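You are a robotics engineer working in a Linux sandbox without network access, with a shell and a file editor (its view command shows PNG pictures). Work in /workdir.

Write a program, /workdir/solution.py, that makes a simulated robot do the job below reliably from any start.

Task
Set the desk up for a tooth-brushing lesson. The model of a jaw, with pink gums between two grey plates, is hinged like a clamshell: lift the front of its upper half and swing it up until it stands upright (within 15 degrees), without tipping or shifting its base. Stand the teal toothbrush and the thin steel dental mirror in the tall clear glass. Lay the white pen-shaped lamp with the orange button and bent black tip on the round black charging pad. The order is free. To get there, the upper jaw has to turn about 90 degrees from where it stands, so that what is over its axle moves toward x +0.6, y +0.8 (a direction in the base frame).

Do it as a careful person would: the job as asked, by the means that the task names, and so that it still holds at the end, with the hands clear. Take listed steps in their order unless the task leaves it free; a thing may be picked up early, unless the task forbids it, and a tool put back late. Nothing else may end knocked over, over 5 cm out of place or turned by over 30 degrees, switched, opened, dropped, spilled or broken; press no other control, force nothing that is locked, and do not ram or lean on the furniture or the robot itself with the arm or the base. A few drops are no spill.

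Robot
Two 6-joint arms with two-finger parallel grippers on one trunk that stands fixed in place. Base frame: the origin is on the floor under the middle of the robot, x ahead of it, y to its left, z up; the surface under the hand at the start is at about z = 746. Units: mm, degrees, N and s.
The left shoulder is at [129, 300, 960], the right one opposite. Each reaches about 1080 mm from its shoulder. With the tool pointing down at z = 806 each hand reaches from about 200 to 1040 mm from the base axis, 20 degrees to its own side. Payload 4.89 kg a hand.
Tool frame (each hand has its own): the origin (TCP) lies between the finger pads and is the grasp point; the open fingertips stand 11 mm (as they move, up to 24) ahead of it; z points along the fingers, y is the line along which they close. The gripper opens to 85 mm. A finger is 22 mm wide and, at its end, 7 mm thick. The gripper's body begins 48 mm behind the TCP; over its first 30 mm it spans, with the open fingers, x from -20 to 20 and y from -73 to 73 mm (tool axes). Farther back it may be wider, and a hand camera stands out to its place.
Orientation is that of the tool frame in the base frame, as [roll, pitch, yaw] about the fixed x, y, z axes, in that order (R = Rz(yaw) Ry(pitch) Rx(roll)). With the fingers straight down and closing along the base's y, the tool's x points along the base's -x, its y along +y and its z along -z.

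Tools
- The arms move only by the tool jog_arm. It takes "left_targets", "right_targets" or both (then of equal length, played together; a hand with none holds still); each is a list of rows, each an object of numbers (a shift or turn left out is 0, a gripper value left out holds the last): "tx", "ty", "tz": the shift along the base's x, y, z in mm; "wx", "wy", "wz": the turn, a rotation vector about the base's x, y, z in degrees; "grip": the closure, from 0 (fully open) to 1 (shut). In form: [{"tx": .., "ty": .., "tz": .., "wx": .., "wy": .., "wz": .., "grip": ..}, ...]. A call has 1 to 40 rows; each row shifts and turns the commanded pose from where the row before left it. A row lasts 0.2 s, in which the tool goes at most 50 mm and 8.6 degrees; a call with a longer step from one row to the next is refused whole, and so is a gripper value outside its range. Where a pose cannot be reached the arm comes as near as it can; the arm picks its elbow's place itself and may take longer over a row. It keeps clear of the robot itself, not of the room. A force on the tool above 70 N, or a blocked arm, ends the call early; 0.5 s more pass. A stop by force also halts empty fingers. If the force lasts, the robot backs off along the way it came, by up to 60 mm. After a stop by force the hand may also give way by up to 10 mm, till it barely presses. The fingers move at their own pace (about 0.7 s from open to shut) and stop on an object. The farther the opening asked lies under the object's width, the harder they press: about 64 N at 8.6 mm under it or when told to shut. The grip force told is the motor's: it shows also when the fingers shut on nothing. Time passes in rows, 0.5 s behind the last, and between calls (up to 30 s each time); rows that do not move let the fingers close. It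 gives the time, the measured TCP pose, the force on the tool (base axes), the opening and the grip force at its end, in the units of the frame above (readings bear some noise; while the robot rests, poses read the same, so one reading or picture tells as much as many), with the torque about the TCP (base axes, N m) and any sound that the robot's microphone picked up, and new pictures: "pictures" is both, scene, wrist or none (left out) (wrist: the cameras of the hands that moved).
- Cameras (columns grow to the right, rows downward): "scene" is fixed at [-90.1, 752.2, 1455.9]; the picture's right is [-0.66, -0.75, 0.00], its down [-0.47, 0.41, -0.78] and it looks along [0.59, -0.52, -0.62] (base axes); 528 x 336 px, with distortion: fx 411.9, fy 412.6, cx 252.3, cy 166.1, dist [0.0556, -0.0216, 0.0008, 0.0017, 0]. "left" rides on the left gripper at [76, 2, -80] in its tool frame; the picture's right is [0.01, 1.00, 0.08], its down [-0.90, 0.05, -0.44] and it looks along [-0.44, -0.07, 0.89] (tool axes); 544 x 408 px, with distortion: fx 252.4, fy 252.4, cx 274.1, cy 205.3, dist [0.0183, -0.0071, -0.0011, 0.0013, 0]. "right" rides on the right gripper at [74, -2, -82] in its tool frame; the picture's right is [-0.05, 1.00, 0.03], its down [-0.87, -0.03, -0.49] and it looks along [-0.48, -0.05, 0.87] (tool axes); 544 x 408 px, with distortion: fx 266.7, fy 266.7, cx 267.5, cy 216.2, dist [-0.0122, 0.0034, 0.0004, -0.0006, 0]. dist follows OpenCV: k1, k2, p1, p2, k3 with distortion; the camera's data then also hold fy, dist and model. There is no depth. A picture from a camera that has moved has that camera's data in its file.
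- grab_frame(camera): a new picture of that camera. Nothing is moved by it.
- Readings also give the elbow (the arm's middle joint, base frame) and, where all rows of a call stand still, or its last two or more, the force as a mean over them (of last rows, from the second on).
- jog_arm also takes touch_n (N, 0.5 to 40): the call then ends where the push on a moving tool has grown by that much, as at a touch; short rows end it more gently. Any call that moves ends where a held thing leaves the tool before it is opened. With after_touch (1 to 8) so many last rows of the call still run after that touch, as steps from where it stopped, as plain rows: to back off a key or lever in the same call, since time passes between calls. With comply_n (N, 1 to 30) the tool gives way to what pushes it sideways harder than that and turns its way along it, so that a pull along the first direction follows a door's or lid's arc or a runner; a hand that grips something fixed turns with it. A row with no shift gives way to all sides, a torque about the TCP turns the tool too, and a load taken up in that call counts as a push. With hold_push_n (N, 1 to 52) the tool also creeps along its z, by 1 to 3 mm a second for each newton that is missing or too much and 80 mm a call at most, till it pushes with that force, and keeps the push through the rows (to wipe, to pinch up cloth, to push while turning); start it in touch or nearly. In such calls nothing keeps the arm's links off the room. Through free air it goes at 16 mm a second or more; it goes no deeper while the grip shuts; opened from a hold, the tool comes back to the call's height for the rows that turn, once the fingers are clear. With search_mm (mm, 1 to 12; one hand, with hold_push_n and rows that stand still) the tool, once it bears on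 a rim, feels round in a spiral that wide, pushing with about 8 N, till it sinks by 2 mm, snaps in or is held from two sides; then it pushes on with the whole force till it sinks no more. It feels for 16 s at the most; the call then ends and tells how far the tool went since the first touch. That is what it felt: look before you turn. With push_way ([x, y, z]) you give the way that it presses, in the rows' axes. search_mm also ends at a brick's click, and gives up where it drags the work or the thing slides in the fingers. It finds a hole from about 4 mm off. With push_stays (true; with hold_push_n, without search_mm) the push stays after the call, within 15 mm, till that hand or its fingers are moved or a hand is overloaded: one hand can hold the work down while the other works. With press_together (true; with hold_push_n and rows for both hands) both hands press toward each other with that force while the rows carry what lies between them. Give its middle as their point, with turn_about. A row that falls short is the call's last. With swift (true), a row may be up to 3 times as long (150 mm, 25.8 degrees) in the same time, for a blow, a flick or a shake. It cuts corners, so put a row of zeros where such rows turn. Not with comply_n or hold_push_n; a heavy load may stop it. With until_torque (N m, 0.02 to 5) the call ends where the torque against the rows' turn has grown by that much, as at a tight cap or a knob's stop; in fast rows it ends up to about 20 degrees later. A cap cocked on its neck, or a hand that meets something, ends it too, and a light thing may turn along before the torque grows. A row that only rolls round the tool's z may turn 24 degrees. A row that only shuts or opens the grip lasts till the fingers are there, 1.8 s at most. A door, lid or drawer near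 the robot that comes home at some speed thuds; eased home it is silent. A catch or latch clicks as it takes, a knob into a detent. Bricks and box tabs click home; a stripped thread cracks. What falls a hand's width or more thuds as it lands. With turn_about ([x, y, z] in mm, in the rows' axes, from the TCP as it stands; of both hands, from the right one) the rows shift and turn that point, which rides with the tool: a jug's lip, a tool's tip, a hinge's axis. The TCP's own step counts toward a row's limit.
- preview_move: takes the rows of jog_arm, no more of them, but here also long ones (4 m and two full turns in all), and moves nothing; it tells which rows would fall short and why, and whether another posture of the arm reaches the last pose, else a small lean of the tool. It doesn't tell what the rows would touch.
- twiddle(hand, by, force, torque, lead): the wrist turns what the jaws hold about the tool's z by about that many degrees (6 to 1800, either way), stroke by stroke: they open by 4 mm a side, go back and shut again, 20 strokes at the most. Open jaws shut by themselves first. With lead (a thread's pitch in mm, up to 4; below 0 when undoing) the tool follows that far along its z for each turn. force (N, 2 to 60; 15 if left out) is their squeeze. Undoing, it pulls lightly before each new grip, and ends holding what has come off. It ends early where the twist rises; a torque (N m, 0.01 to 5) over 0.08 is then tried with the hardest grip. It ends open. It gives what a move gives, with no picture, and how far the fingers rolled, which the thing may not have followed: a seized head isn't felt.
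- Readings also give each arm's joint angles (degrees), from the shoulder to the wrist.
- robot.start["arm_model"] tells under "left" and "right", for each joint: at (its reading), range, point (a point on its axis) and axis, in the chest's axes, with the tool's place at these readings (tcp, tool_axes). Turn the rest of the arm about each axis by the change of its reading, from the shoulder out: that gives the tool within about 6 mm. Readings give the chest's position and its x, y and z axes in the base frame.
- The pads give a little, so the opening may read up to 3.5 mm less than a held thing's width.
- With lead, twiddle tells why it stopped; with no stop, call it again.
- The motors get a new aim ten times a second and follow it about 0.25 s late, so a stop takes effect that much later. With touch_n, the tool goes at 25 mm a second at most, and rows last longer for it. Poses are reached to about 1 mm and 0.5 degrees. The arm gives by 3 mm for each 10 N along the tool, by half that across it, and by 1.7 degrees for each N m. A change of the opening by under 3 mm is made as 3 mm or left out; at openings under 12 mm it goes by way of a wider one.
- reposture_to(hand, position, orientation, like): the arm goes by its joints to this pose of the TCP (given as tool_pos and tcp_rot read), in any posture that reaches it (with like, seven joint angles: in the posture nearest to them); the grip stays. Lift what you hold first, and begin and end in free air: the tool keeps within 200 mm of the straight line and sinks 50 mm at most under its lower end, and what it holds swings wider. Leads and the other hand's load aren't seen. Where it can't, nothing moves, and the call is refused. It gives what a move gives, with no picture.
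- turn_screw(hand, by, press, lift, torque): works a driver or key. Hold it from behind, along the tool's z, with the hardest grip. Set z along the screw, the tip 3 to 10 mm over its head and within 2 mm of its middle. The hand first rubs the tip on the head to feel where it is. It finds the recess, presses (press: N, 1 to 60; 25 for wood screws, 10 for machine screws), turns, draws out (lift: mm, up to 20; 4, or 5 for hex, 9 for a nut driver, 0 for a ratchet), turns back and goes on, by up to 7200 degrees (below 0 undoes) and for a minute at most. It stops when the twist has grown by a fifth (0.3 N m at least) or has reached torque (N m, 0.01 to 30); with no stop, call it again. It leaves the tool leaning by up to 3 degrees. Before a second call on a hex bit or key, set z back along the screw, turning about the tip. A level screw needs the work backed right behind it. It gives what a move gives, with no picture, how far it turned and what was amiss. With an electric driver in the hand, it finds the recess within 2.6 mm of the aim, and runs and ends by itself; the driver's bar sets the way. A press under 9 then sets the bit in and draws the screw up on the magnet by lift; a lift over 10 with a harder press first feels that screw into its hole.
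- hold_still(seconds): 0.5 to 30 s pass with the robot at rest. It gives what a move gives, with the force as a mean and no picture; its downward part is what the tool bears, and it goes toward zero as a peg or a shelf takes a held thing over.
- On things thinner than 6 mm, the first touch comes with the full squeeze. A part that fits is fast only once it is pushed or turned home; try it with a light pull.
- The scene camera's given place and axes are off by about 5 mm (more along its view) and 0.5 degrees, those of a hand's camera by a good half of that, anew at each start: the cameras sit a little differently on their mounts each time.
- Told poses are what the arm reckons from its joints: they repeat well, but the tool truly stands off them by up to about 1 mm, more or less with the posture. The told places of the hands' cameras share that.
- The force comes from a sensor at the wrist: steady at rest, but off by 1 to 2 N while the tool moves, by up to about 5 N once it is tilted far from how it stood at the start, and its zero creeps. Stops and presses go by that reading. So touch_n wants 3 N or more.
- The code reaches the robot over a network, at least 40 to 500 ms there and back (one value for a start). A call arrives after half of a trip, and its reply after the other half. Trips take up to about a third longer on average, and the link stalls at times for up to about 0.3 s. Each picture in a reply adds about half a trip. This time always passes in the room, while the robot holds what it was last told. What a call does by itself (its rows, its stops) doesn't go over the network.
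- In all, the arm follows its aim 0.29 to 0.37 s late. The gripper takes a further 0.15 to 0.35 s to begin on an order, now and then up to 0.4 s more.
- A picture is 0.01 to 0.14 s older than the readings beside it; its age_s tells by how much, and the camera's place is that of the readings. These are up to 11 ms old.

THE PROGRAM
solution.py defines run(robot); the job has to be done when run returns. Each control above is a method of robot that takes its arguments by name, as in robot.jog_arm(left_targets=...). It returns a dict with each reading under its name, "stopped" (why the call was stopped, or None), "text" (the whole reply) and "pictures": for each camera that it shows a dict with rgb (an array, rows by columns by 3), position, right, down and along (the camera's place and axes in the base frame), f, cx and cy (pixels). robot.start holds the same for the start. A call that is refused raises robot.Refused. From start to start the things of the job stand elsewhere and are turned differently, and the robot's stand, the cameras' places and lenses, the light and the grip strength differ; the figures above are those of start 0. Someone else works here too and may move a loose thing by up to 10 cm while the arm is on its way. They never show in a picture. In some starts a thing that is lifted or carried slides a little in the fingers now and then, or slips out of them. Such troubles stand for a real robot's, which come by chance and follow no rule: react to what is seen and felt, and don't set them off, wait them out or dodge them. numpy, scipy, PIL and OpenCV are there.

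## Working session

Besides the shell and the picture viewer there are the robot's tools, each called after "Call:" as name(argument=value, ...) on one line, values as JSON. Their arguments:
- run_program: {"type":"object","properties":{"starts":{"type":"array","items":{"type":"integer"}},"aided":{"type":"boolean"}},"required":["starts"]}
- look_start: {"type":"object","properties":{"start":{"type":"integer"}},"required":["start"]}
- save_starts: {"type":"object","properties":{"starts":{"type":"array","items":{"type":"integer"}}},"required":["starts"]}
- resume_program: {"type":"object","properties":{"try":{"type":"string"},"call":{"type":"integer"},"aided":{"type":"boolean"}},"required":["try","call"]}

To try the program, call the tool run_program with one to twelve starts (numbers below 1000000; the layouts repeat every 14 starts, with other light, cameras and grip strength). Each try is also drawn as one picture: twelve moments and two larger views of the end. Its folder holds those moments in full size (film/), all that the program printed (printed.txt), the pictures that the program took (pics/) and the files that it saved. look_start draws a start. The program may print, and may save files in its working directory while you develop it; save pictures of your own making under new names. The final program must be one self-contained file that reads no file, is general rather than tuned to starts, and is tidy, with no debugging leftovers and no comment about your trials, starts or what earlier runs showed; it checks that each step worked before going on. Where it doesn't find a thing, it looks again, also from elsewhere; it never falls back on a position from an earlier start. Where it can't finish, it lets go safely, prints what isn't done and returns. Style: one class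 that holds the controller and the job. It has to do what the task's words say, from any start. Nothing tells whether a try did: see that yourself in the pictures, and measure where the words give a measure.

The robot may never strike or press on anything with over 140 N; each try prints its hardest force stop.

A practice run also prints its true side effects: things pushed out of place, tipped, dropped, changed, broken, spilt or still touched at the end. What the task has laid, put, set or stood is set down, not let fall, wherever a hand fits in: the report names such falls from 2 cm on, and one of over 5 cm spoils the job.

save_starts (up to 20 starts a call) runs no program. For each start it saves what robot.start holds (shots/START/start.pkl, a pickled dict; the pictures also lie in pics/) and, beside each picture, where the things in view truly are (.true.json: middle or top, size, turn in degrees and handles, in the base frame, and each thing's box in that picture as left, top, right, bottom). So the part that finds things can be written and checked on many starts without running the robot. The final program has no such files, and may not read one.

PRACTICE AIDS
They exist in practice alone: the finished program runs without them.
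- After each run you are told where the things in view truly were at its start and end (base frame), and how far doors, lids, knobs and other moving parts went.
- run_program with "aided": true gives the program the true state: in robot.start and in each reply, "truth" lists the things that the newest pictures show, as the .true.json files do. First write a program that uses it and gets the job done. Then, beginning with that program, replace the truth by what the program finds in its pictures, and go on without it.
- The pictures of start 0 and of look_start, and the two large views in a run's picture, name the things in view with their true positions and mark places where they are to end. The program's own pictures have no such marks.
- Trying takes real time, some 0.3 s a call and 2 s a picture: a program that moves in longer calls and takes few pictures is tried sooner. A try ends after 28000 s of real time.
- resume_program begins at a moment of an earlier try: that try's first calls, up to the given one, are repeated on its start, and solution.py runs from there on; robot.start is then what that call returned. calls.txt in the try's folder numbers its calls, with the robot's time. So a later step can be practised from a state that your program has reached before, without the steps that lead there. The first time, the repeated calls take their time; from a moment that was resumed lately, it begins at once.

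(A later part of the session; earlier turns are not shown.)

```bash
cd /workdir; cat dev/p2_vision.py
```

```text
# ---------------------------------------------------------------- outlines
# An outline is rows of: point (3), tangent (3), bulge, kind (2), side. Seen from above, the thing
# lies left of the tangent. A bulge moves the point sideways as seen, onto the silhouette of a round
# body. Some edges show only on the side near the camera (side 1) or only on the far side (-1).

# Kinds of edge: the tint is higher or lower inside than outside, there is any edge, or there is none.
HIGHER, LOWER, ANY, NONE = (0.3, 0.7), (0.3, -0.7), (1.0, 0.0), (-1.0, 0.0)


def line(start, end, count, kind, bulge=0.0, side=0):
    start, end = np.array(start, float), np.array(end, float)
    return np.column_stack([np.linspace(start, end, count), np.tile(unit(end - start), (count, 1)),
                            np.broadcast_to(bulge, count), np.tile((*kind, side), (count, 1))])


def tube(start, end, radii, count, kind):
    radii = np.linspace(*np.broadcast_to(radii, 2), count)
    return np.vstack([line(start, end, count, kind, radii), line(end, start, count, kind, radii[::-1])])


def ring(middle, radii, count, kind, bulge=0.0, side=0, degrees=(0, 360)):
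    angle = np.radians(np.linspace(*degrees, 2 * count + 1)[1::2])
    outward = np.column_stack([np.cos(angle), np.sin(angle), 0 * angle])
    return np.column_stack([middle + radii * outward, unit(radii * np.cross(EZ, outward)),
                            np.tile((bulge, *kind, side), (count, 1))])


def plate(x_range, half_width, z, spacing, kind, bulge=0.0, side=0):
    corners = np.array([(x, y * half_width, z) for x, y in zip(np.repeat(x_range, 2), (1, -1, -1, 1))])
    return np.vstack([line(corner + 3 * unit(run), corner + run - 3 * unit(run),
                           int(np.linalg.norm(run) / spacing), kind, bulge, side)
                      for corner, run in zip(corners, np.roll(corners, -1, axis=0) - corners)])


def butt(x, half_width, count, kind, bulge):
    """The end of a long thing: its rear end, or with a half width below 0 its front end."""
    return line((x, half_width, 0), (x, -half_width, 0), count, kind, bulge)


def appearance(level, tint, enough, *parts):
    """How a thing looks: the height of its main outline in its own frame, the weights of log red,
    green and blue that set it off, the agreement at which it counts as seen, and its outline."""
    outline = np.vstack(parts)
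    middle = (outline[:, :3].min(axis=0) + outline[:, :3].max(axis=0)) / 2
    return Record(level=level, tint=tint, enough=enough, outline=outline, middle=middle)


ROUND_THINGS = ("glass", "pad")
UPPER_RIM = ((0, 26, 8), (-89, 26, 8), (-89, -26, 8), (0, -26, 8))
LOWER_JAW = (plate((-90.6, 7), 40.7, -39.6, 6, HIGHER, 2, side=1),
             ring((-31.5, 0, -32), (52, 35, 0), 36, LOWER, side=1, degrees=(95, 265)))
BRUSH_HANDLE = (tube((5, 0, 0), (115, 0, 0), 6, 22, HIGHER), butt(2, 3, 7, HIGHER, 2),
                tube((124, 0, -3), (150, 0, -3), 2.7, 9, HIGHER), tube((-14, 0, 0), (-4, 0, 0), 6, 3, NONE))
LOOKS = {
    "desk": appearance(0, (0, 0.5, 0), 0, line((DESK_FRONT, 800, 0), (DESK_FRONT, -400, 0), 120, HIGHER)),
    "pad": appearance(PAD_HEIGHT, (-1.2, 0, 0.7), 0.5, ring(10 * EZ, PAD_RADIUS, 90, HIGHER)),
    "tray": appearance(13, (0, 0, 0), 0.45, plate((-59, 59), 99, 13, 6, ANY)),
    "jaw": appearance(
        8.6, (-0.8, 0, 1), 0.45,
        plate((-90.8, 6.6), 27.5, 8.6, 5, HIGHER, 1.8), ring(KNOB, 8.5, 30, ANY, 2), *LOWER_JAW),
    "upper jaw": appearance(
        8.6, (-0.8, 0, 1), 0.15, tube(KNOB - 2 * EZ, KNOB + 2 * EZ, 10.3, 3, ANY),
        *(tube(start, end, 3.5, 16, HIGHER) for start, end in zip(UPPER_RIM, UPPER_RIM[1:]))),
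    "lower jaw": appearance(-39.6, (-0.8, 0, 1), 0.5, *LOWER_JAW),
    "glass": appearance(
        GLASS_HEIGHT, (-1.6, 0, 1.6), 0.36,
        tube((0, 0, 6), (0, 0, 134), (GLASS_FOOT_RADIUS, GLASS_RIM_RADIUS), 16, HIGHER),
        ring(GLASS_HEIGHT * EZ, GLASS_RIM_RADIUS, 60, HIGHER, side=-1),
        ring(EZ, GLASS_FOOT_RADIUS, 24, HIGHER, side=1)),
    "lamp": appearance(
        0, (-0.2, 0, 0.7), 0.5,
        tube((-57, 0, 1), (57, 0, 1), 12.3, 20, HIGHER), butt(-60, 6, 6, HIGHER, 5), butt(60, -6, 6, HIGHER, 5),
        ring((35, 0, 12.4), 6.7, 12, LOWER), tube((70, 0, 0), (112, 0, 0), 3.8, 9, LOWER)),
    "toothbrush": appearance(0, (-0.6, 0.6, 0), 0.45, *BRUSH_HANDLE, plate((157, 178), 4.8, 9, 3.5, ANY)),
    "held toothbrush": appearance(
        0, (-0.6, 0.6, 0), 0.3, *BRUSH_HANDLE, line((0, 0, -3), (0, 0, 3), 7, ANY),
        line((179, 0, -4), (179, 0, 8), 6, ANY), butt(179, -4, 5, ANY, 0)),
    "mirror": appearance(
        0, (0, 0.3, 0.3), 0.42,
        tube((2, 0, 0), (106, 0, 0), 3.3, 22, HIGHER), butt(1, 2, 5, HIGHER, 1),
        tube((110, 0, 0), (127, 0, 0), 1.5, 4, HIGHER), ring((140, 0, -1), 10.2, 28, ANY),
        *(tube((x, 0, 0), (x + 12, 0, 0), 3.3, 3, NONE) for x in (-17, 134, 155))),
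    "held mirror": appearance(
        0, (0, 0, 0), 0.2,
        tube((2, 0, 0), (106, 0, 0), 3.4, 22, ANY), butt(0, 2, 5, ANY, 0), line((0, 0, -2), (0, 0, 2), 5, ANY),
        tube((110, 0, 0), (127, 0, 0), 1.5, 6, ANY), ring((140, 0, -1), 10.3, 20, ANY),
        tube((-16, 0, 0), (-4, 0, 0), 3.4, 4, NONE)),
    "standing mirror": appearance(
        0, (0, 0, 0), 0.3,
        tube((80, 0, 0), (106, 0, 0), 3.3, 7, ANY), tube((110, 0, 0), (127, 0, 0), 1.5, 6, ANY),
        ring((140, 0, 0), 9, 30, ANY, 1.5)),
    "standing toothbrush": appearance(
        0, (-0.6, 0.6, 0), 0.4,
        tube((60, 0, 0), (115, 0, 0), 6, 10, HIGHER), tube((124, 0, -3), (150, 0, -3), 2.7, 12, HIGHER)),
}


# ---------------------------------------------------------------- pictures

def camera_pose(picture):
    pose = shift(*picture["position"])
    pose[:3, :3] = np.column_stack([picture["right"], picture["down"], picture["along"]])
    return pose


def make_view(camera, picture, correction, robot_balls):
    """A picture made ready for use: undistorted, in log colours, with the robot masked out."""
    lens = np.array([[picture["f"], 0, picture["cx"]], [0, picture.get("fy", picture["f"]), picture["cy"]],
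                     [0, 0, 1]])
    rgb = np.asarray(picture["rgb"], np.float32)
    maps = cv2.initUndistortRectifyMap(lens, np.array(picture.get("dist", np.zeros(5)), float), None, lens,
                                       rgb.shape[1::-1], cv2.CV_32FC1)
    rgb = cv2.remap(rgb, *maps, cv2.INTER_CUBIC, borderMode=cv2.BORDER_REPLICATE)
    told = camera_pose(picture)
    view = Record(camera=camera, lens=lens, told=told, pose=told @ correction, fields={},
                  colour=np.log(np.maximum(rgb, 0) + 10), clear=np.zeros(rgb.shape[:2], np.float32))
    view.clear[3:-3, 3:-3] = 1
    rim = ring(np.zeros(3), 1, 12, ANY)[:, :3]
    for *middle, radius in robot_balls:
        disc = carry(frame(middle, middle - view.pose[:3, 3], view.pose[:3, 0]), radius * rim)
        pixels = project(view, disc)
        if pixels.min() > -3000 and np.linalg.norm(middle - view.pose[:3, 3]) > radius + 20:
            cv2.fillConvexPoly(view.clear, pixels.astype(np.int32), 0)
    return view


def project(view, points):
    local = (points - view.pose[:3, 3]) @ (view.pose[:3, :3] @ view.lens.T)
    return np.where(local[..., 2:] > 15, local[..., :2] / np.maximum(local[..., 2:], 15), -1e4)


def on_level(pose, lens, pixels, height):
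    """Where the rays through these pixels meet a level plane."""
    rays = np.column_stack([pixels, np.ones(len(pixels))]) @ inverse(lens).T @ pose[:3, :3].T
    return pose[:3, 3] + rays * (height - pose[2, 3]) / rays[:, 2:]


def sample(image, pixels):
    return cv2.remap(image, pixels.astype(np.float32), None, cv2.INTER_LINEAR)


def edge_field(colour, tint):
    """Per pixel: the edge's direction, doubled, and the tint's slope, each at most 1 long."""
    smooth = cv2.GaussianBlur(colour, (0, 0), 0.7)
    dx, dy = cv2.Sobel(smooth, -1, 1, 0, scale=1 / 8), cv2.Sobel(smooth, -1, 0, 1, scale=1 / 8)
    xx, yy, xy = (dx * dx).mean(axis=2), (dy * dy).mean(axis=2), (dx * dy).mean(axis=2)
    edge = np.dstack([xx - yy, 2 * xy]) / (xx + yy + 0.04 ** 2)[..., None]
    slope = np.dstack([dx @ np.float32(tint), dy @ np.float32(tint)])
    return np.dstack([edge, slope / np.sqrt(np.sum(slope ** 2, axis=2, keepdims=True) + 0.04 ** 2)])


def edge_weights(inward, outline):
    """What an edge field is multiplied with to tell how well it agrees with an outline."""
    x, y, plain, signed = inward[..., 0], inward[..., 1], outline[:, 7], outline[:, 8]
    return np.stack([plain * (x * x - y * y), plain * 2 * x * y, signed * x, signed * y], axis=-1)


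def agreement(views, name, poses, blur=0.0):
    """For each pose, how well the pictures show the thing's outline there: 0 not at all, 1 fully."""
    if len(poses) > 1500:
        return np.concatenate([agreement(views, name, half, blur) for half in np.array_split(poses, 2)])
    look = LOOKS[name]
    bulge, side = look.outline[:, 6], look.outline[:, 9]
    points = carry(poses, look.outline[:, :3])
    tangents = look.outline[:, 3:6] @ np.swapaxes(poses[:, :3, :3], 1, 2)
    total = most = 0
    for view in views:
        if (look.tint, blur) not in view.fields:
            field = edge_field(view.colour, look.tint) * view.clear[..., None]
            view.fields[look.tint, blur] = cv2.GaussianBlur(field, (0, 0), blur) if blur else field
        sight = points - view.pose[:3, 3]
        across = np.cross(sight, tangents)
        span = np.linalg.norm(across, axis=2)
        edge = points + across * (bulge / np.sqrt(np.maximum(span ** 2 - bulge ** 2, 1)))[..., None]
        share = span / np.linalg.norm(sight, axis=2) * (side * across[..., 2] <= 0)
        pixels = project(view, edge)
        inward = unit(project(view, edge + tangents) - pixels)[..., ::-1] * (1, -1)
        found = sample(view.fields[look.tint, blur], pixels) * edge_weights(inward, look.outline)
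        total = total + np.sum(share * found.sum(axis=2), axis=1)
        most = most + np.sum(share * (0.4 + 0.6 * sample(view.clear, pixels)), axis=1)
    return total / (most + 1)


def displaced(pose, changes, pivot):
    """The pose after each of the changes (shift, rotation vector in degrees) in the pivot's frame."""
    moves = np.tile(np.eye(4), (len(changes), 1, 1))
    moves[:, :3, :3] = Rotation.from_rotvec(changes[:, 3:], degrees=True).as_matrix()
    moves[:, :3, 3] = changes[:, :3]
    return pivot @ moves @ inverse(pivot) @ pose


def fit(views, name, pose, reach, step, pivot=None):
    """The pose within reach (x, y, z and three turns, in the pivot's frame) that suits the pictures best."""
    if pivot is None:
        pivot = pose @ shift(*LOOKS[name].middle)
    reach = np.array(reach, float)
    step = np.where(reach > 0, step, 0.0)
    grid = np.array(list(product(*[np.arange(-(r // s), r // s + 1) * s if r else [0.0]
                                   for r, s in zip(reach, step)])))
    nudges = np.array(list(product(*[(0, -s, s) if s else [0.0] for s in step])))

    def scores(changes, blur):
        too_far = np.any(np.abs(changes) > reach + step, axis=1)
        return agreement(views, name, displaced(pose, changes, pivot), blur) - too_far

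    coarse, results = scores(grid, 1.5), []
    for _ in range(3):
        change = grid[np.argmax(coarse)]
        coarse[np.all(np.abs(grid - change) <= 1.5 * step, axis=1)] = -1
        for size in (0.6, 0.6, 0.4, 0.4, 0.25, 0.15, 0.1):
            fine = scores(change + size * nudges, 0.0)
            change = change + size * nudges[np.argmax(fine)]
        results.append((fine.max(), change))
    score, change = max(results, key=lambda result: result[0])
    return Record(pose=displaced(pose, change[None], pivot)[0], score=score)


def level_grid(origin, low, high, pitch):
    """Points (rows along y, columns along x) that cover a rectangle of a frame's xy plane."""
    x, y = np.meshgrid(np.arange(low[0], high[0], pitch), np.arange(low[1], high[1], pitch))
    return np.dstack([x, y, 0 * x]) @ origin[:3, :3].T + origin[:3, 3]


def peaks_of(scores, width, count):
    """The (row, column) of the highest local maxima."""
    peaks = np.argwhere(scores == ndimage.maximum_filter(scores, width))
    return peaks[np.argsort(-scores[tuple(peaks.T)])[:count]]


def search_upright(views, name, origin, low, high, count):
    """The likeliest poses of a tall round thing that stands in a rectangle of the origin's xy plane."""
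    grid = level_grid(origin, low, high, 5.0)
    poses = np.tile(np.eye(4), grid.shape[:2] + (1, 1))
    poses[..., :3, 3] = grid
    scores = agreement(views, name, poses.reshape(-1, 4, 4), 1.5).reshape(grid.shape[:2])
    return poses[tuple(peaks_of(scores, 5, count).T)]


def search_flat(views, name, origin, low, high, pitch, yaws, count):
    """The likeliest poses of a flat thing whose frame lies in a rectangle of the origin's xy plane."""
    look = LOOKS[name]
    grid = level_grid(origin @ shift(z=look.level), low, high, pitch)
    field = seen = 0
    for view in views:
        pixels = project(view, grid)
        clear = cv2.erode(sample(view.clear, pixels), np.ones((5, 5)))[..., None]
        field, seen = field + clear * edge_field(sample(view.colour, pixels), look.tint), seen + clear
    field = cv2.GaussianBlur(field / (seen + 0.5), (0, 0), 0.8)
    middle = look.middle * (1, 1, 0)
    inward = np.cross(EZ, look.outline[:, 3:6])
    points = look.outline[:, :3] - middle - look.outline[:, 6:7] * inward
    border = int(np.abs(points[:, :2]).max() / pitch)
    size = [fft.next_fast_len(length + border, True) for length in field.shape[:2]]
    spectrum = fft.rfft2(np.moveaxis(field, 2, 0), size)
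    best, best_yaw = np.full((2,) + field.shape[:2], -np.inf)
    for yaw in yaws:
        spin = turn(EZ, yaw)
        x, y = np.rint(carry(spin, points)[:, :2] / pitch).astype(int).T
        kernel = np.zeros(size + [4], np.float32)
        np.add.at(kernel, (-y, -x), edge_weights(carry(spin, inward), look.outline))
        match = fft.irfft2(np.sum(spectrum * fft.rfft2(np.moveaxis(kernel, 2, 0)), axis=0), size)
        match = match[:best.shape[0], :best.shape[1]]
        best_yaw[match > best] = yaw
        best = np.maximum(best, match)
    return np.array([flat_pose(*grid[row, column] - look.level * EZ, yaw_of(origin) + best_yaw[row, column])
                     @ shift(*-middle) for row, column in peaks_of(best, int(14 / pitch), count)])


def settle(views, name, pose):
    """The best fit for a resting thing that is within a few mm of the given pose."""
    return fit(views, name, pose, (6, 4, 3, 0, 0, 0 if name in ROUND_THINGS else 3), (2, 2, 3, 0, 0, 1))


def find(views, name, origin, low, high, vacant):
    """The fits, best first, for a thing that rests in a vacant place of a rectangle of the origin's xy plane."""
    def best(poses, blur, count):
        scores = agreement(views, name, poses, blur) * vacant(name, poses)
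        return [settle(views, name, pose) for pose in poses[np.argsort(-scores)[:count]]]

    if name == "glass":
        guesses = search_upright(views, name, origin, low, high, 4)
    else:
        guesses = search_flat(views, name, origin, low, high, 2.0, [0] if name == "pad" else range(0, 360, 2), 40)
    found = best(guesses, 1.5, 4)
    if name not in ROUND_THINGS:
        half_turn = flat_pose(2 * LOOKS[name].middle[0], 0, 0, 180)
        slides = np.array([way @ shift(along) for way in (np.eye(4), half_turn) for along in range(-100, 101, 2)])
        found = [best(first.pose @ slides, 0.0, 1)[0] for first in found]
    return sorted(found, key=lambda result: -result.score)


def find_capsules(views, desk):
    """The middles of the small purple things that lie about on the desk."""
    grid = level_grid(desk @ shift(z=7), *WORK_AREA, 3.0)
    purple = seen = 0
    for view in views:
        pixels = project(view, grid)
        red, green, blue = np.moveaxis(sample(view.colour, pixels), 2, 0)
        clear = sample(view.clear, pixels)
        purple, seen = purple + clear * (blue > green + 0.05) * (red > green + 0.1), seen + clear
    labels, count = ndimage.label(ndimage.binary_opening(purple > 0.4 * seen + 0.1))
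    return [grid[labels == label].mean(axis=0) for label in range(1, count + 1)]


def wood_grain(view, grid):
    """The view's fine texture on a grid of the desk's top, and where it shows bare wood."""
    pixels = project(view, grid)
    colour, clear = sample(view.colour, pixels), sample(view.clear, pixels) > 0.99
    soft = cv2.GaussianBlur(colour, (0, 0), 1.5)
    hue = soft[..., :2] - soft[..., 1:]
    usual = np.median(hue[clear], axis=0) if clear.any() else 0
    grey = colour.mean(axis=2)
    grain = cv2.GaussianBlur(grey, (0, 0), 0.8) - cv2.GaussianBlur(grey, (0, 0), 3.5)
    return np.clip(grain, -0.06, 0.06), clear & (np.linalg.norm(hue - usual, axis=2) < 0.13)


def grain_matches(first, second, slack):
    """Patches of wood seen in two views: where each lies in both, and how firmly in each direction."""
    (one, one_bare), (two, two_bare) = first, second
    half = 16
    bare = cv2.blur((one_bare & two_bare).astype(np.float32), (2 * half + 6,) * 2) > 0.97
    edge = half + slack
    for row, column in product(range(edge, one.shape[0] - edge, 20), range(edge, one.shape[1] - edge, 20)):
        if not bare[row, column]:
            continue
        match = cv2.matchTemplate(two[row - edge:row + edge + 1, column - edge:column + edge + 1],
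                                  one[row - half:row + half + 1, column - half:column + half + 1],
                                  cv2.TM_CCOEFF_NORMED)
        y, x = np.unravel_index(np.argmax(match), match.shape)
        if match[y, x] < 0.6 or not (0 < x < 2 * slack and 0 < y < 2 * slack):
            continue
        near = match[y - 1:y + 2, x - 1:x + 2].astype(float)
        twist = (near[0, 2] + near[2, 0] - near[0, 0] - near[2, 2]) / 4
        curve = np.array([[near[1] @ (-1, 2, -1), twist], [twist, near[:, 1] @ (-1, 2, -1)]])
        if np.linalg.eigvalsh(curve)[0] > 0.004:
            offset = np.linalg.solve(curve, [near[1] @ (-0.5, 0, 0.5), near[:, 1] @ (-0.5, 0, 0.5)])
            yield (column, row), offset + (column + x - slack, row + y - slack), np.linalg.cholesky(curve)


def calibrate(views, desk):
    """Finds the desk's height and how the hand cameras truly sit, by making the grain of all views agree."""
    def corrections(values):
        return dict(zip(HANDS, displaced(np.eye(4), values[1:].reshape(2, 6), np.eye(4))))

    def misfit(values):
        fixes, errors = corrections(values), []
        for pair, pixels, firmness in pairs:
            one, two = (on_level(view.told @ fixes[view.camera], view.lens, seen, desk[2, 3] + values[0])
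                        for view, seen in zip(pair, pixels))
            errors.append(np.einsum("ni,nij->nj", (one - two) @ desk[:3, :2], firmness).ravel())
        return np.concatenate(errors + [0.3 * values / ([20] + 2 * [3, 3, 4, 0.3, 0.3, 0.3])])

    values, low, pitch = np.zeros(13), np.array([DESK_FRONT - 15, -170]), 1.25
    for slack, tolerance in ((14, 0.5), (4, 0.15)):
        top = shift(z=values[0]) @ desk
        grid = level_grid(top, low, (330, 840), pitch)
        grains, pairs = [wood_grain(view, grid) for view in views], []
        for i, k in combinations(range(len(views)), 2):
            matches = list(grain_matches(grains[i], grains[k], slack))
            if matches:
                *cells, firmness = map(np.array, zip(*matches))
                pixels = [project(view, carry(top, np.pad(low + pitch * cell, ((0, 0), (0, 1)))))
                          for view, cell in zip((views[i], views[k]), cells)]
                pairs.append(((views[i], views[k]), pixels, firmness))
        for loss in ("soft_l1", "cauchy"):
            values = optimize.least_squares(misfit, values, loss=loss, f_scale=tolerance).x
        for view in views:
            view.pose = view.told @ corrections(values)[view.camera]
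    return Record(desk=shift(z=values[0]) @ desk, corrections=corrections(values),
                  support=np.sum(np.abs(misfit(values)) < 0.3) // 2)


def desk_frame(views, pad):
    """The desk's frame, from the middle of the charging pad and the desk's front edge."""
    facing = flat_pose(*pad, np.degrees(np.arctan2(pad[1], pad[0])))
    edge = fit(views, "desk", facing, (8, 0, 0, 0, 0, 65), (4, 0, 0, 0, 0, 1), pivot=facing)
    return flat_pose(*pad, yaw_of(edge.pose))


def find_pad(views, height):
    """The best fit for the charging pad in any one view, on a top of about the given height."""
    return max((fit([view], "pad", guess, (6, 6, 12, 0, 0, 0), (3, 3, 6, 0, 0, 0)) for view in views
                for guess in search_flat([view], "pad", shift(z=height), (150, -1100), (1250, 1100), 3.0, [0], 2)),
               key=lambda found: found.score)
```

```bash
cd /workdir; sed -n 1,380p dev/p3_job.py
```

```text
# ---------------------------------------------------------------- the job

class Lesson:
    """Drives the robot through the job. A step that fails raises RuntimeError and is tried anew."""

    def __init__(self, robot):
        self.robot = robot
        self.reading = robot.start
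        chest = np.array(robot.start["chest position"])
        self.arms = {hand: Record(base=chest + robot.start["arm_model"][hand]["point"][0], side=side)
                     for hand, side in zip(HANDS, (-1, 1))}
        self.mounts = {hand: inverse(self.pose(hand)) @ camera_pose(robot.start["pictures"][hand])
                       for hand in HANDS}
        self.corrections = {camera: np.eye(4) for camera in HANDS + ("scene",)}
        self.desk = None
        self.places = {}
        self.capsules = []
        self.jaw_angle = 0.0
        self.in_glass = {}
        self.loads = dict.fromkeys(HANDS)
        self.setbacks = 0
        self.chance = np.random.default_rng(0)

    # ------------------------------------------------------------ moving

    def pose(self, hand):
        pose = shift(*self.reading[hand + "_tool_pos"])
        pose[:3, :3] = Rotation.from_euler("xyz", self.reading[hand + "_tcp_rot"], degrees=True).as_matrix()
        return pose

    def opening(self, hand):
        return self.reading[hand + "_grip_width"]

    def jog(self, hand, rows, **options):
        """Plays rows on one hand and tells why they were stopped, if they were."""
        for first in range(0, len(rows), MOST_ROWS):
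            self.reading = self.robot.jog_arm(**{hand + "_targets": rows[first:first + MOST_ROWS]}, **options)
            if self.reading["stopped"]:
                return self.reading["stopped"]
        return None

    def follow(self, hand, path, **options):
        """Moves along a path and makes sure that the hand arrived."""
        stopped = self.jog(hand, rows_of(path) + [REST], **options)
        mm, degrees = gap_between(self.pose(hand), path[-1])
        if stopped or mm > 10 or degrees > 4:
            raise RuntimeError(stopped or f"the {hand} hand fell {mm:.0f} mm short")

    def move(self, hand, goal, mm=15.0):
        """Moves straight to a pose near by, and takes out what error is left."""
        self.follow(hand, straight(self.pose(hand), goal, mm, 3.0))
        if gap_between(self.pose(hand), goal)[0] > 0.8:
            self.follow(hand, straight(self.pose(hand), goal, mm, 3.0))

    def feel(self, hand, goal, mm=1.0, force=3.0):
        """Creeps toward a pose and tells whether it was stopped on the way."""
        return bool(self.jog(hand, rows_of(straight(self.pose(hand), goal, mm, 1.0)) + [REST], touch_n=force))

    def set_fingers(self, hand, opening):
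        self.jog(hand, [{"grip": float(np.clip(1 - opening / FULL_OPENING, 0, 1))}, REST])

    def let_go(self, hand, opening, way_out):
        """Opens the fingers a little, backs off to a pose, and opens them wide."""
        self.set_fingers(hand, opening)
        self.loads[hand] = None
        self.follow(hand, straight(self.pose(hand), way_out, 8.0, 3.0))
        self.set_fingers(hand, FULL_OPENING)

    # ------------------------------------------------------------ planning

    def obstacles(self, ignore=()):
        found = [(name, block(self.desk, *corners)) for name, corners in KEEP_OUT.items()]
        found += [("trunk", block(np.eye(4), *corners)) for corners in TRUNK]
        found += [("capsule", block(shift(*spot), (0, 0, -7), (0, 0, 7), 18)) for spot in self.capsules]
        if "glass" not in self.places:
            found.append(("glass", block(self.desk, (*WORK_AREA[0], 0), (*WORK_AREA[1], FILLED_HEIGHT))))
        for name, pose in self.places.items():
            found += [(name, part) for part in blocks_of(name, pose, self.jaw_angle, self.in_glass)]
        return [obstacle for name, obstacle in found if name not in ignore]

    def tool_balls(self, hand, opening=None, load=None):
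        balls = gripper_balls(self.opening(hand) if opening is None else opening)
        load = load or self.loads[hand]
        return np.vstack([balls, rod_balls(load.name, load.pose)]) if load else balls

    def room(self, hand, poses, opening=None, ignore=(), load=None):
        """For each pose, the arm's least distance from the furniture and things; -inf out of reach."""
        reached = posture(self.arms[hand], poses).reached
        result = np.full(len(poses), -np.inf)
        if reached.any():
            middles, radii = arm_balls(self.arms[hand], poses[reached], self.tool_balls(hand, opening, load))
            result[reached] = np.min([(distance_to(obstacle, middles) - radii).min(axis=1)
                                      for obstacle in self.obstacles(ignore)], axis=0)
        return result

    def arms_apart(self, hand, poses, other_poses=None):
        """The least distances between the arms, with the other hand as it stands unless its poses are given."""
        other = OTHER[hand]
        other_poses = self.pose(other)[None] if other_poses is None else other_poses
        return least_gaps(arm_balls(self.arms[hand], poses, self.tool_balls(hand)),
                          arm_balls(self.arms[other], other_poses, self.tool_balls(other)))

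    def rank(self, options, wanted, least, **how):
        """The options (cost, hand, poses) that leave at least so much room, cheapest first.
        Room short of that wanted costs extra, and after setbacks chance gives other options a turn."""
        ranked = []
        for hand in HANDS:
            mine = [option for option in options if option.hand == hand]
            if mine:
                rooms = self.room(hand, np.concatenate([option.poses for option in mine]), **how)
                for option, room in zip(mine, rooms.reshape(len(mine), -1).min(axis=1)):
                    if room > least:
                        option.cost += 100 * max(1 - room / wanted, 0) ** 2 + 8 * self.setbacks * self.chance.random()
                        ranked.append(option)
        return sorted(ranked, key=lambda option: option.cost)

    def detours(self, hand, ends):
        """Batches of ways between two poses, each a list of stops between them: plain ones first, then random ones."""
        base, lowest = self.arms[hand].base, ends[:, 2, 3].min()
        for pull, erect in ((0, False), (100, False), (-80, False), (0, True), (150, True), (250, False)):
            ways = [[shift(*pull * unit(base - end[:3, 3])[:2], max(lowest + rise - end[2, 3], 0)) @ end for end in ends]
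                    for rise in (0, 45, 90, 140, 200, 280, 380)]
            yield [[]] + [[frame(stop[:3, 3], -EZ, base - stop[:3, 3]) if erect else stop for stop in way] for way in ways]
        for spread in (60, 100, 150):
            yield [[shift(*self.chance.normal((0, 0, spread / 2), spread)) @ end for end in ends] for _ in range(20)]

    def route(self, hand, goal):
        """A short path to a pose that keeps well clear of everything and that the arm can follow, or None."""
        arm, start = self.arms[hand], self.pose(hand)
        pace = (36.0, 6.5) if self.loads[hand] else (48.0, 8.3)
        ends, refusals = np.array([start, goal]), 0
        if self.arms_apart(hand, ends)[1] < 5:
            return None
        margin = min(self.room(hand, ends).min() - 2, 15.0) if posture(arm, ends).reached.all() else 0.0
        apart = min(self.arms_apart(hand, ends).min() - 2, 25.0)
        for batch in self.detours(hand, ends):
            ways = []
            for stops in ([start, *way, goal] for way in batch):
                legs = [sweep(arm, a, b, *pace)[1:] for a, b in zip(stops, stops[1:])
                        if b is goal or not np.allclose(a, b)]
                path = np.concatenate([start[None]] + legs)
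                if posture(arm, path[1:]).reached.all():
                    room = self.room(hand, path[1:])
                    if room.min() > margin:
                        ways.append((np.sum(1 + (np.maximum(50 - room, 0) / 15) ** 2), path))
            for _, path in sorted(ways, key=lambda way: way[0]):
                if self.arms_apart(hand, path).min() > apart:
                    if self.in_reach(hand, path):
                        return path
                    refusals += 1
                    if refusals == 6:
                        return None
        return None

    def in_reach(self, hand, path):
        """Asks the robot whether it can follow a path from where it stands."""
        few = path[np.unique(np.linspace(0, len(path) - 1, MOST_ROWS + 1).astype(int))]
        return "fall short" not in self.robot.preview_move(**{hand + "_targets": rows_of(few)})["text"]

    def approach(self, plans):
        """Takes a hand to the first pose of the best plan that it can get to, and returns that plan.
        The other hand makes way unless it holds something."""
        for plan in plans[:4] + plans[4:100:8]:
            hand, other = plan.hand, OTHER[plan.hand]
            crowded = not self.loads[other] and self.arms_apart(hand, plan.poses).min() < 60
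            path = None if crowded else self.route(hand, plan.poses[0])
            if path is None and not self.loads[other]:
                self.park(other, plan.poses)
                if self.arms_apart(hand, plan.poses).min() > 20:
                    path = self.route(hand, plan.poses[0])
            if path is not None:
                self.follow(hand, path)
                return plan
        raise RuntimeError("there is no room or reach for the hand")

    def park(self, hand, other_poses=None):
        """Takes a hand up and out to its own side, clear of where the other hand is or will be."""
        arm, options = self.arms[hand], []
        for out, aside, up in product((380, 300, 200), (-150, -40, 60, 180, 300), (190, 280)):
            goal = frame(arm.base + (out, -arm.side * aside, up), -EZ, self.pose(hand)[:3, 0])
            gap = self.arms_apart(hand, goal[None], other_poses).min()
            cost = 0.1 * np.linalg.norm(goal[:3, 3] - self.pose(hand)[:3, 3]) + max(250 - gap, 0)
            options += [Record(cost=cost, hand=hand, poses=goal[None]),
                        Record(cost=cost + 10, hand=hand, poses=frame(goal[:3, 3], -EZ, -EX)[None])]
        for plan in self.rank(options, 70, 25)[:8]:
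            if gap_between(self.pose(hand), plan.poses[0])[0] < 10:
                return
            path = self.route(hand, plan.poses[0])
            if path is not None:
                self.follow(hand, path)
                return

    # ------------------------------------------------------------ looking

    def snap(self, camera):
        picture = self.robot.grab_frame(camera=camera)["pictures"][camera]
        arms = [arm_balls(self.arms[hand], self.pose(hand)[None], gripper_balls(self.opening(hand)))
                for hand in HANDS]
        balls = np.vstack([np.column_stack([middles[0], radii]) for middles, radii in arms])
        return make_view(camera, picture, self.corrections[camera], balls)

    def look(self, target, distance, ways, tops=(), hands=HANDS, clear_of=None):
        """Pictures a target from about one of the given directions, with one of tops at the picture's top,
        and if it can be, clear of the poses that the other hand is about to take."""
        options = []
        for hand, way in product(hands, ways):
            now, mount = self.pose(hand), self.mounts[hand]
            aim = inverse(frame(mount[:3, 3], mount[:3, :3] @ (0, -0.2, 1), EX))
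            facing = frame(target, -way, np.array([0.6, 0.7, 0.1]))
            for lean, around in [(0, 0), *product((12, 25, 40, 55), range(0, 360, 45))]:
                leaning = facing @ turn(turn(EZ, around)[:3, 0], lean)
                for roll, scale in product(range(0, 360, 30), (1, 1.35, 1.8, 2.4)):
                    camera = leaning @ flat_pose(0, 0, -scale * distance, roll)
                    pose = camera @ aim
                    cost = lean + 40 * (scale - 1) + 25 * min((1 - camera[:3, 0] @ top for top in tops), default=0) \
                        + 2 * (3 - np.trace(pose[:3, :3].T @ now[:3, :3])) \
                        + 0.02 * np.linalg.norm(pose[:3, 3] - now[:3, 3]) + 30 * bool(self.loads[hand])
                    options.append(Record(cost=cost, hand=hand, poses=pose[None]))
        plans = [plan for plan in self.rank(options, 50, 20)[:400]
                 if not self.loads[OTHER[plan.hand]] or self.arms_apart(plan.hand, plan.poses)[0] > 35]
        if clear_of is not None:
            plans.sort(key=lambda plan: plan.cost + max(70 - self.arms_apart(plan.hand, plan.poses, clear_of).min(), 0))
        return self.snap(self.approach(plans).hand)

    def overview(self):
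        """Pictures of the whole work area by both hands, each leaning three ways."""
        views, axes = [], self.desk[:3, :3]
        for hand, stops in zip(HANDS, ((640, 420, 520), (130, 180, 330))):
            for y, way, top in zip(stops, ((-0.3, 0, 1), (0, 0.3, 1), (0, -0.3, 1)), (-EX, -EY, EY)):
                views.append(self.look(carry(self.desk, [(0, y, 0)])[0], 380, [axes @ way], [axes @ top], [hand]))
        return views

    def survey(self):
        """Finds the desk, learns how the hand cameras sit, and notes where everything lies."""
        views = [self.snap(camera) for camera in self.corrections]
        pad = find_pad(views, USUAL_DESK_HEIGHT)
        if pad.score < 0.78:
            for hand in HANDS:
                self.move(hand, self.pose(hand) @ turn(EZ, (-1) ** self.setbacks * 45 * (self.setbacks + 1)))
            raise RuntimeError("the charging pad is not to be seen")
        self.desk = desk_frame(views, pad.pose[:3, 3])
        self.desk[2, 3] = USUAL_DESK_HEIGHT
        self.places = {}
        views = views[:2] + self.overview()
        fitted = calibrate(views, self.desk)
        if fitted.support < 100:
            raise RuntimeError("the pictures of the desk do not agree")
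        self.corrections.update(fitted.corrections)
        pad = fit(views, "pad", fitted.desk, (40, 40, 0, 0, 0, 0), 2.0)
        self.desk = self.places["pad"] = desk_frame(views, pad.pose[:3, 3])
        self.capsules = find_capsules(views, self.desk)
        for name in ("tray", "glass", "jaw", *LONG_THINGS):
            found = find(views, name, self.level_of(name), *WORK_AREA, self.vacant)[0]
            if found.score > 0.6 * LOOKS[name].enough:
                self.places[name] = found.pose
        if "glass" not in self.places:
            self.locate("glass")

    def look_of(self, name):
        return "lower jaw" if name == "jaw" and self.jaw_angle > 5 else name

    def level_of(self, name):
        """The desk's frame, raised to about where a resting thing's own frame lies."""
        height = LONG_THINGS[name].axis_height + 2 if name in LONG_THINGS else HINGE_HEIGHT * (name == "jaw")
        return self.desk @ shift(z=height)

    def floor_under(self, point):
        """The height of what a thing would lie on at this point."""
        if np.linalg.norm((point - self.places["pad"][:3, 3])[:2]) < PAD_RADIUS:
            return self.desk[2, 3] + PAD_HEIGHT
        if "tray" in self.places and np.all(np.abs(carry(inverse(self.places["tray"]), [point])[0, :2]) < TRAY_HALF):
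            return self.desk[2, 3] + TRAY_FLOOR
        return self.desk[2, 3]

    def vacant(self, name, poses):
        """For each pose, whether a long thing can lie there, rather than in another thing."""
        if name not in LONG_THINGS or "glass" not in self.places:
            return np.ones(len(poses), bool)
        points = carry(poses, rod_balls(name, np.eye(4))[:, :3])
        gaps = np.min([distance_to(obstacle, points) for obstacle in self.obstacles((name, "desk", "pad"))], axis=0)
        return np.mean(gaps < 2, axis=1) < 0.45

    def inspect(self, name, guess):
        """Looks for a thing around a guessed pose, from both sides. Returns the views that show it, if any do."""
        look = self.look_of(name)
        for _ in range(2):
            middle, across = carry(guess, [LOOKS[name].middle])[0], guess[:3, 1]
            slant = 0.3 if name in LONG_THINGS else 0.6
            views = [self.look(middle, 220 if name in LONG_THINGS else 260, [EZ + side * slant * across],
                               [across, -across] if name in LONG_THINGS else []) for side in (1, -1)]
            level = self.level_of(name)
            if name in LONG_THINGS:
                level[2, 3] += self.floor_under(middle) - self.desk[2, 3] - 2
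            around = carry(inverse(self.desk), [middle])[0, :2]
            others = find(views, look, level, around - 230, around + 230, self.vacant)
            found = max(settle(views, look, guess), *others, key=lambda result: result.score)
            if found.score > LOOKS[look].enough and gap_between(guess, found.pose)[0] < 45:
                self.places[name] = found.pose
                return views
            if found.score > 0.6 * LOOKS[look].enough:
                guess = found.pose
        return []

    def locate(self, name):
        """Looks for a thing where it was last seen, then all over the desk. Returns the views that show it."""
        views = self.inspect(name, self.places[name]) if name in self.places else []
        if not views:
            if name != "pad":
                self.places.pop(name, None)
            for guess in find(self.overview(), self.look_of(name), self.level_of(name), *WORK_AREA, self.vacant)[:2]:
                views = views or self.inspect(name, guess.pose)
        if not views:
            raise RuntimeError(f"the {name} is not to be seen")
        return views

    def confirm(self, name, views):
        """Makes sure that a thing still is where it was, and returns its pose as these views show it."""
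        found = settle(views, name, self.places[name])
        if found.score < 0.85 * LOOKS[name].enough:
            raise RuntimeError(f"the {name} is no longer where it was")
        return found.pose

    # ------------------------------------------------------------ picking and placing

    def holder_of(self, name):
        return next((hand for hand, load in self.loads.items() if load and load.name == name), None)

    def holds(self, hand, name):
        """Whether the fingers stand as far apart as they do on that thing."""
        least, most = LONG_THINGS[name].widths
        return least < self.opening(hand) < most

    def check_load(self, hand):
        if not self.holds(hand, self.loads[hand].name):
            raise RuntimeError(f"the {self.loads[hand].name} has left the fingers")

    def plan_pick(self, name):
        """Ways to take a lying thing across its body, with the fingertips down on what it lies on."""
        thing, place, plans = LONG_THINGS[name], self.places[name], []
        over_pad = frame(self.places["pad"][:3, 3] + 60 * EZ, -EZ, -self.desk[:3, 0])
        for opening in thing.openings:
            options = []
            for (order, along), flip, pitch, lean in product(
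                    enumerate(thing.grips), (0, 180), both_signs(0, 12, 22, 30, 38, 45), both_signs(*thing.leans)):
                spot = place @ shift(along)
                spot[2, 3] = self.floor_under(spot[:3, 3]) + FINGER_HALF_WIDTH * np.sin(np.radians(abs(pitch))) \
                    + (opening / 2 + 7) * np.sin(np.radians(abs(lean)))
                grasp = spot @ turn(EX, 180 + lean) @ turn(EY, pitch) @ flat_pose(0.2 * pitch, 0, -FINGERTIP, flip)
                poses = np.array([shift(z=45) @ grasp, shift(z=20) @ grasp, grasp] + [over_pad] * (name == "lamp"))
                cost = 3 * order + 0.5 * abs(pitch) + 20 * abs(lean) / thing.radius + thing.openings[0] - opening
                options += [Record(cost=cost + 0.03 * np.linalg.norm(poses[-1, :3, 3] - self.arms[hand].base)
                                   - 2 * grasp[:3, 0] @ self.pose(hand)[:3, 0],
                                   hand=hand, poses=poses, grasp=grasp, lean=lean, opening=opening) for hand in HANDS]
            plans += self.rank(options, 5 + thing.radius, 0.5, opening=opening, ignore=(name, "desk", "pad"))
        return sorted(plans, key=lambda plan: plan.cost)

    def pick(self, name):
        """Picks a lying thing up, and returns the hand that holds it."""
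        self.locate(name)
        plan = self.approach(self.plan_pick(name))
        hand, place = plan.hand, self.confirm(name, [self.snap(plan.hand)])
        grasp = place @ inverse(self.places[name]) @ plan.grasp
        grasp[2, 3] = plan.grasp[2, 3]
        self.set_fingers(hand, plan.opening)
        self.move(hand, shift(z=28) @ grasp)
        if not self.feel(hand, shift(z=5) @ grasp, 3.0, 4.0):
            self.feel(hand, shift(z=-7) @ grasp)
        if self.pose(hand)[2, 3] > grasp[2, 3] + 2 + LONG_THINGS[name].radius:
            self.let_go(hand, plan.opening, plan.poses[0])
            raise RuntimeError(f"the fingers met something beside the {name}")
        self.set_fingers(hand, 0)
        if not self.holds(hand, name):
            self.let_go(hand, plan.opening, plan.poses[0])
            raise RuntimeError(f"the fingers missed the {name}")
        held = inverse(self.pose(hand)) @ place @ turn(EX, plan.lean / 2)
        held[1, 3] = 0
        self.loads[hand] = Record(name=name, pose=held, by_head=False)
        del self.places[name]
        self.follow(hand, straight(self.pose(hand), shift(z=45) @ self.pose(hand), 10.0))
        self.check_load(hand)
```

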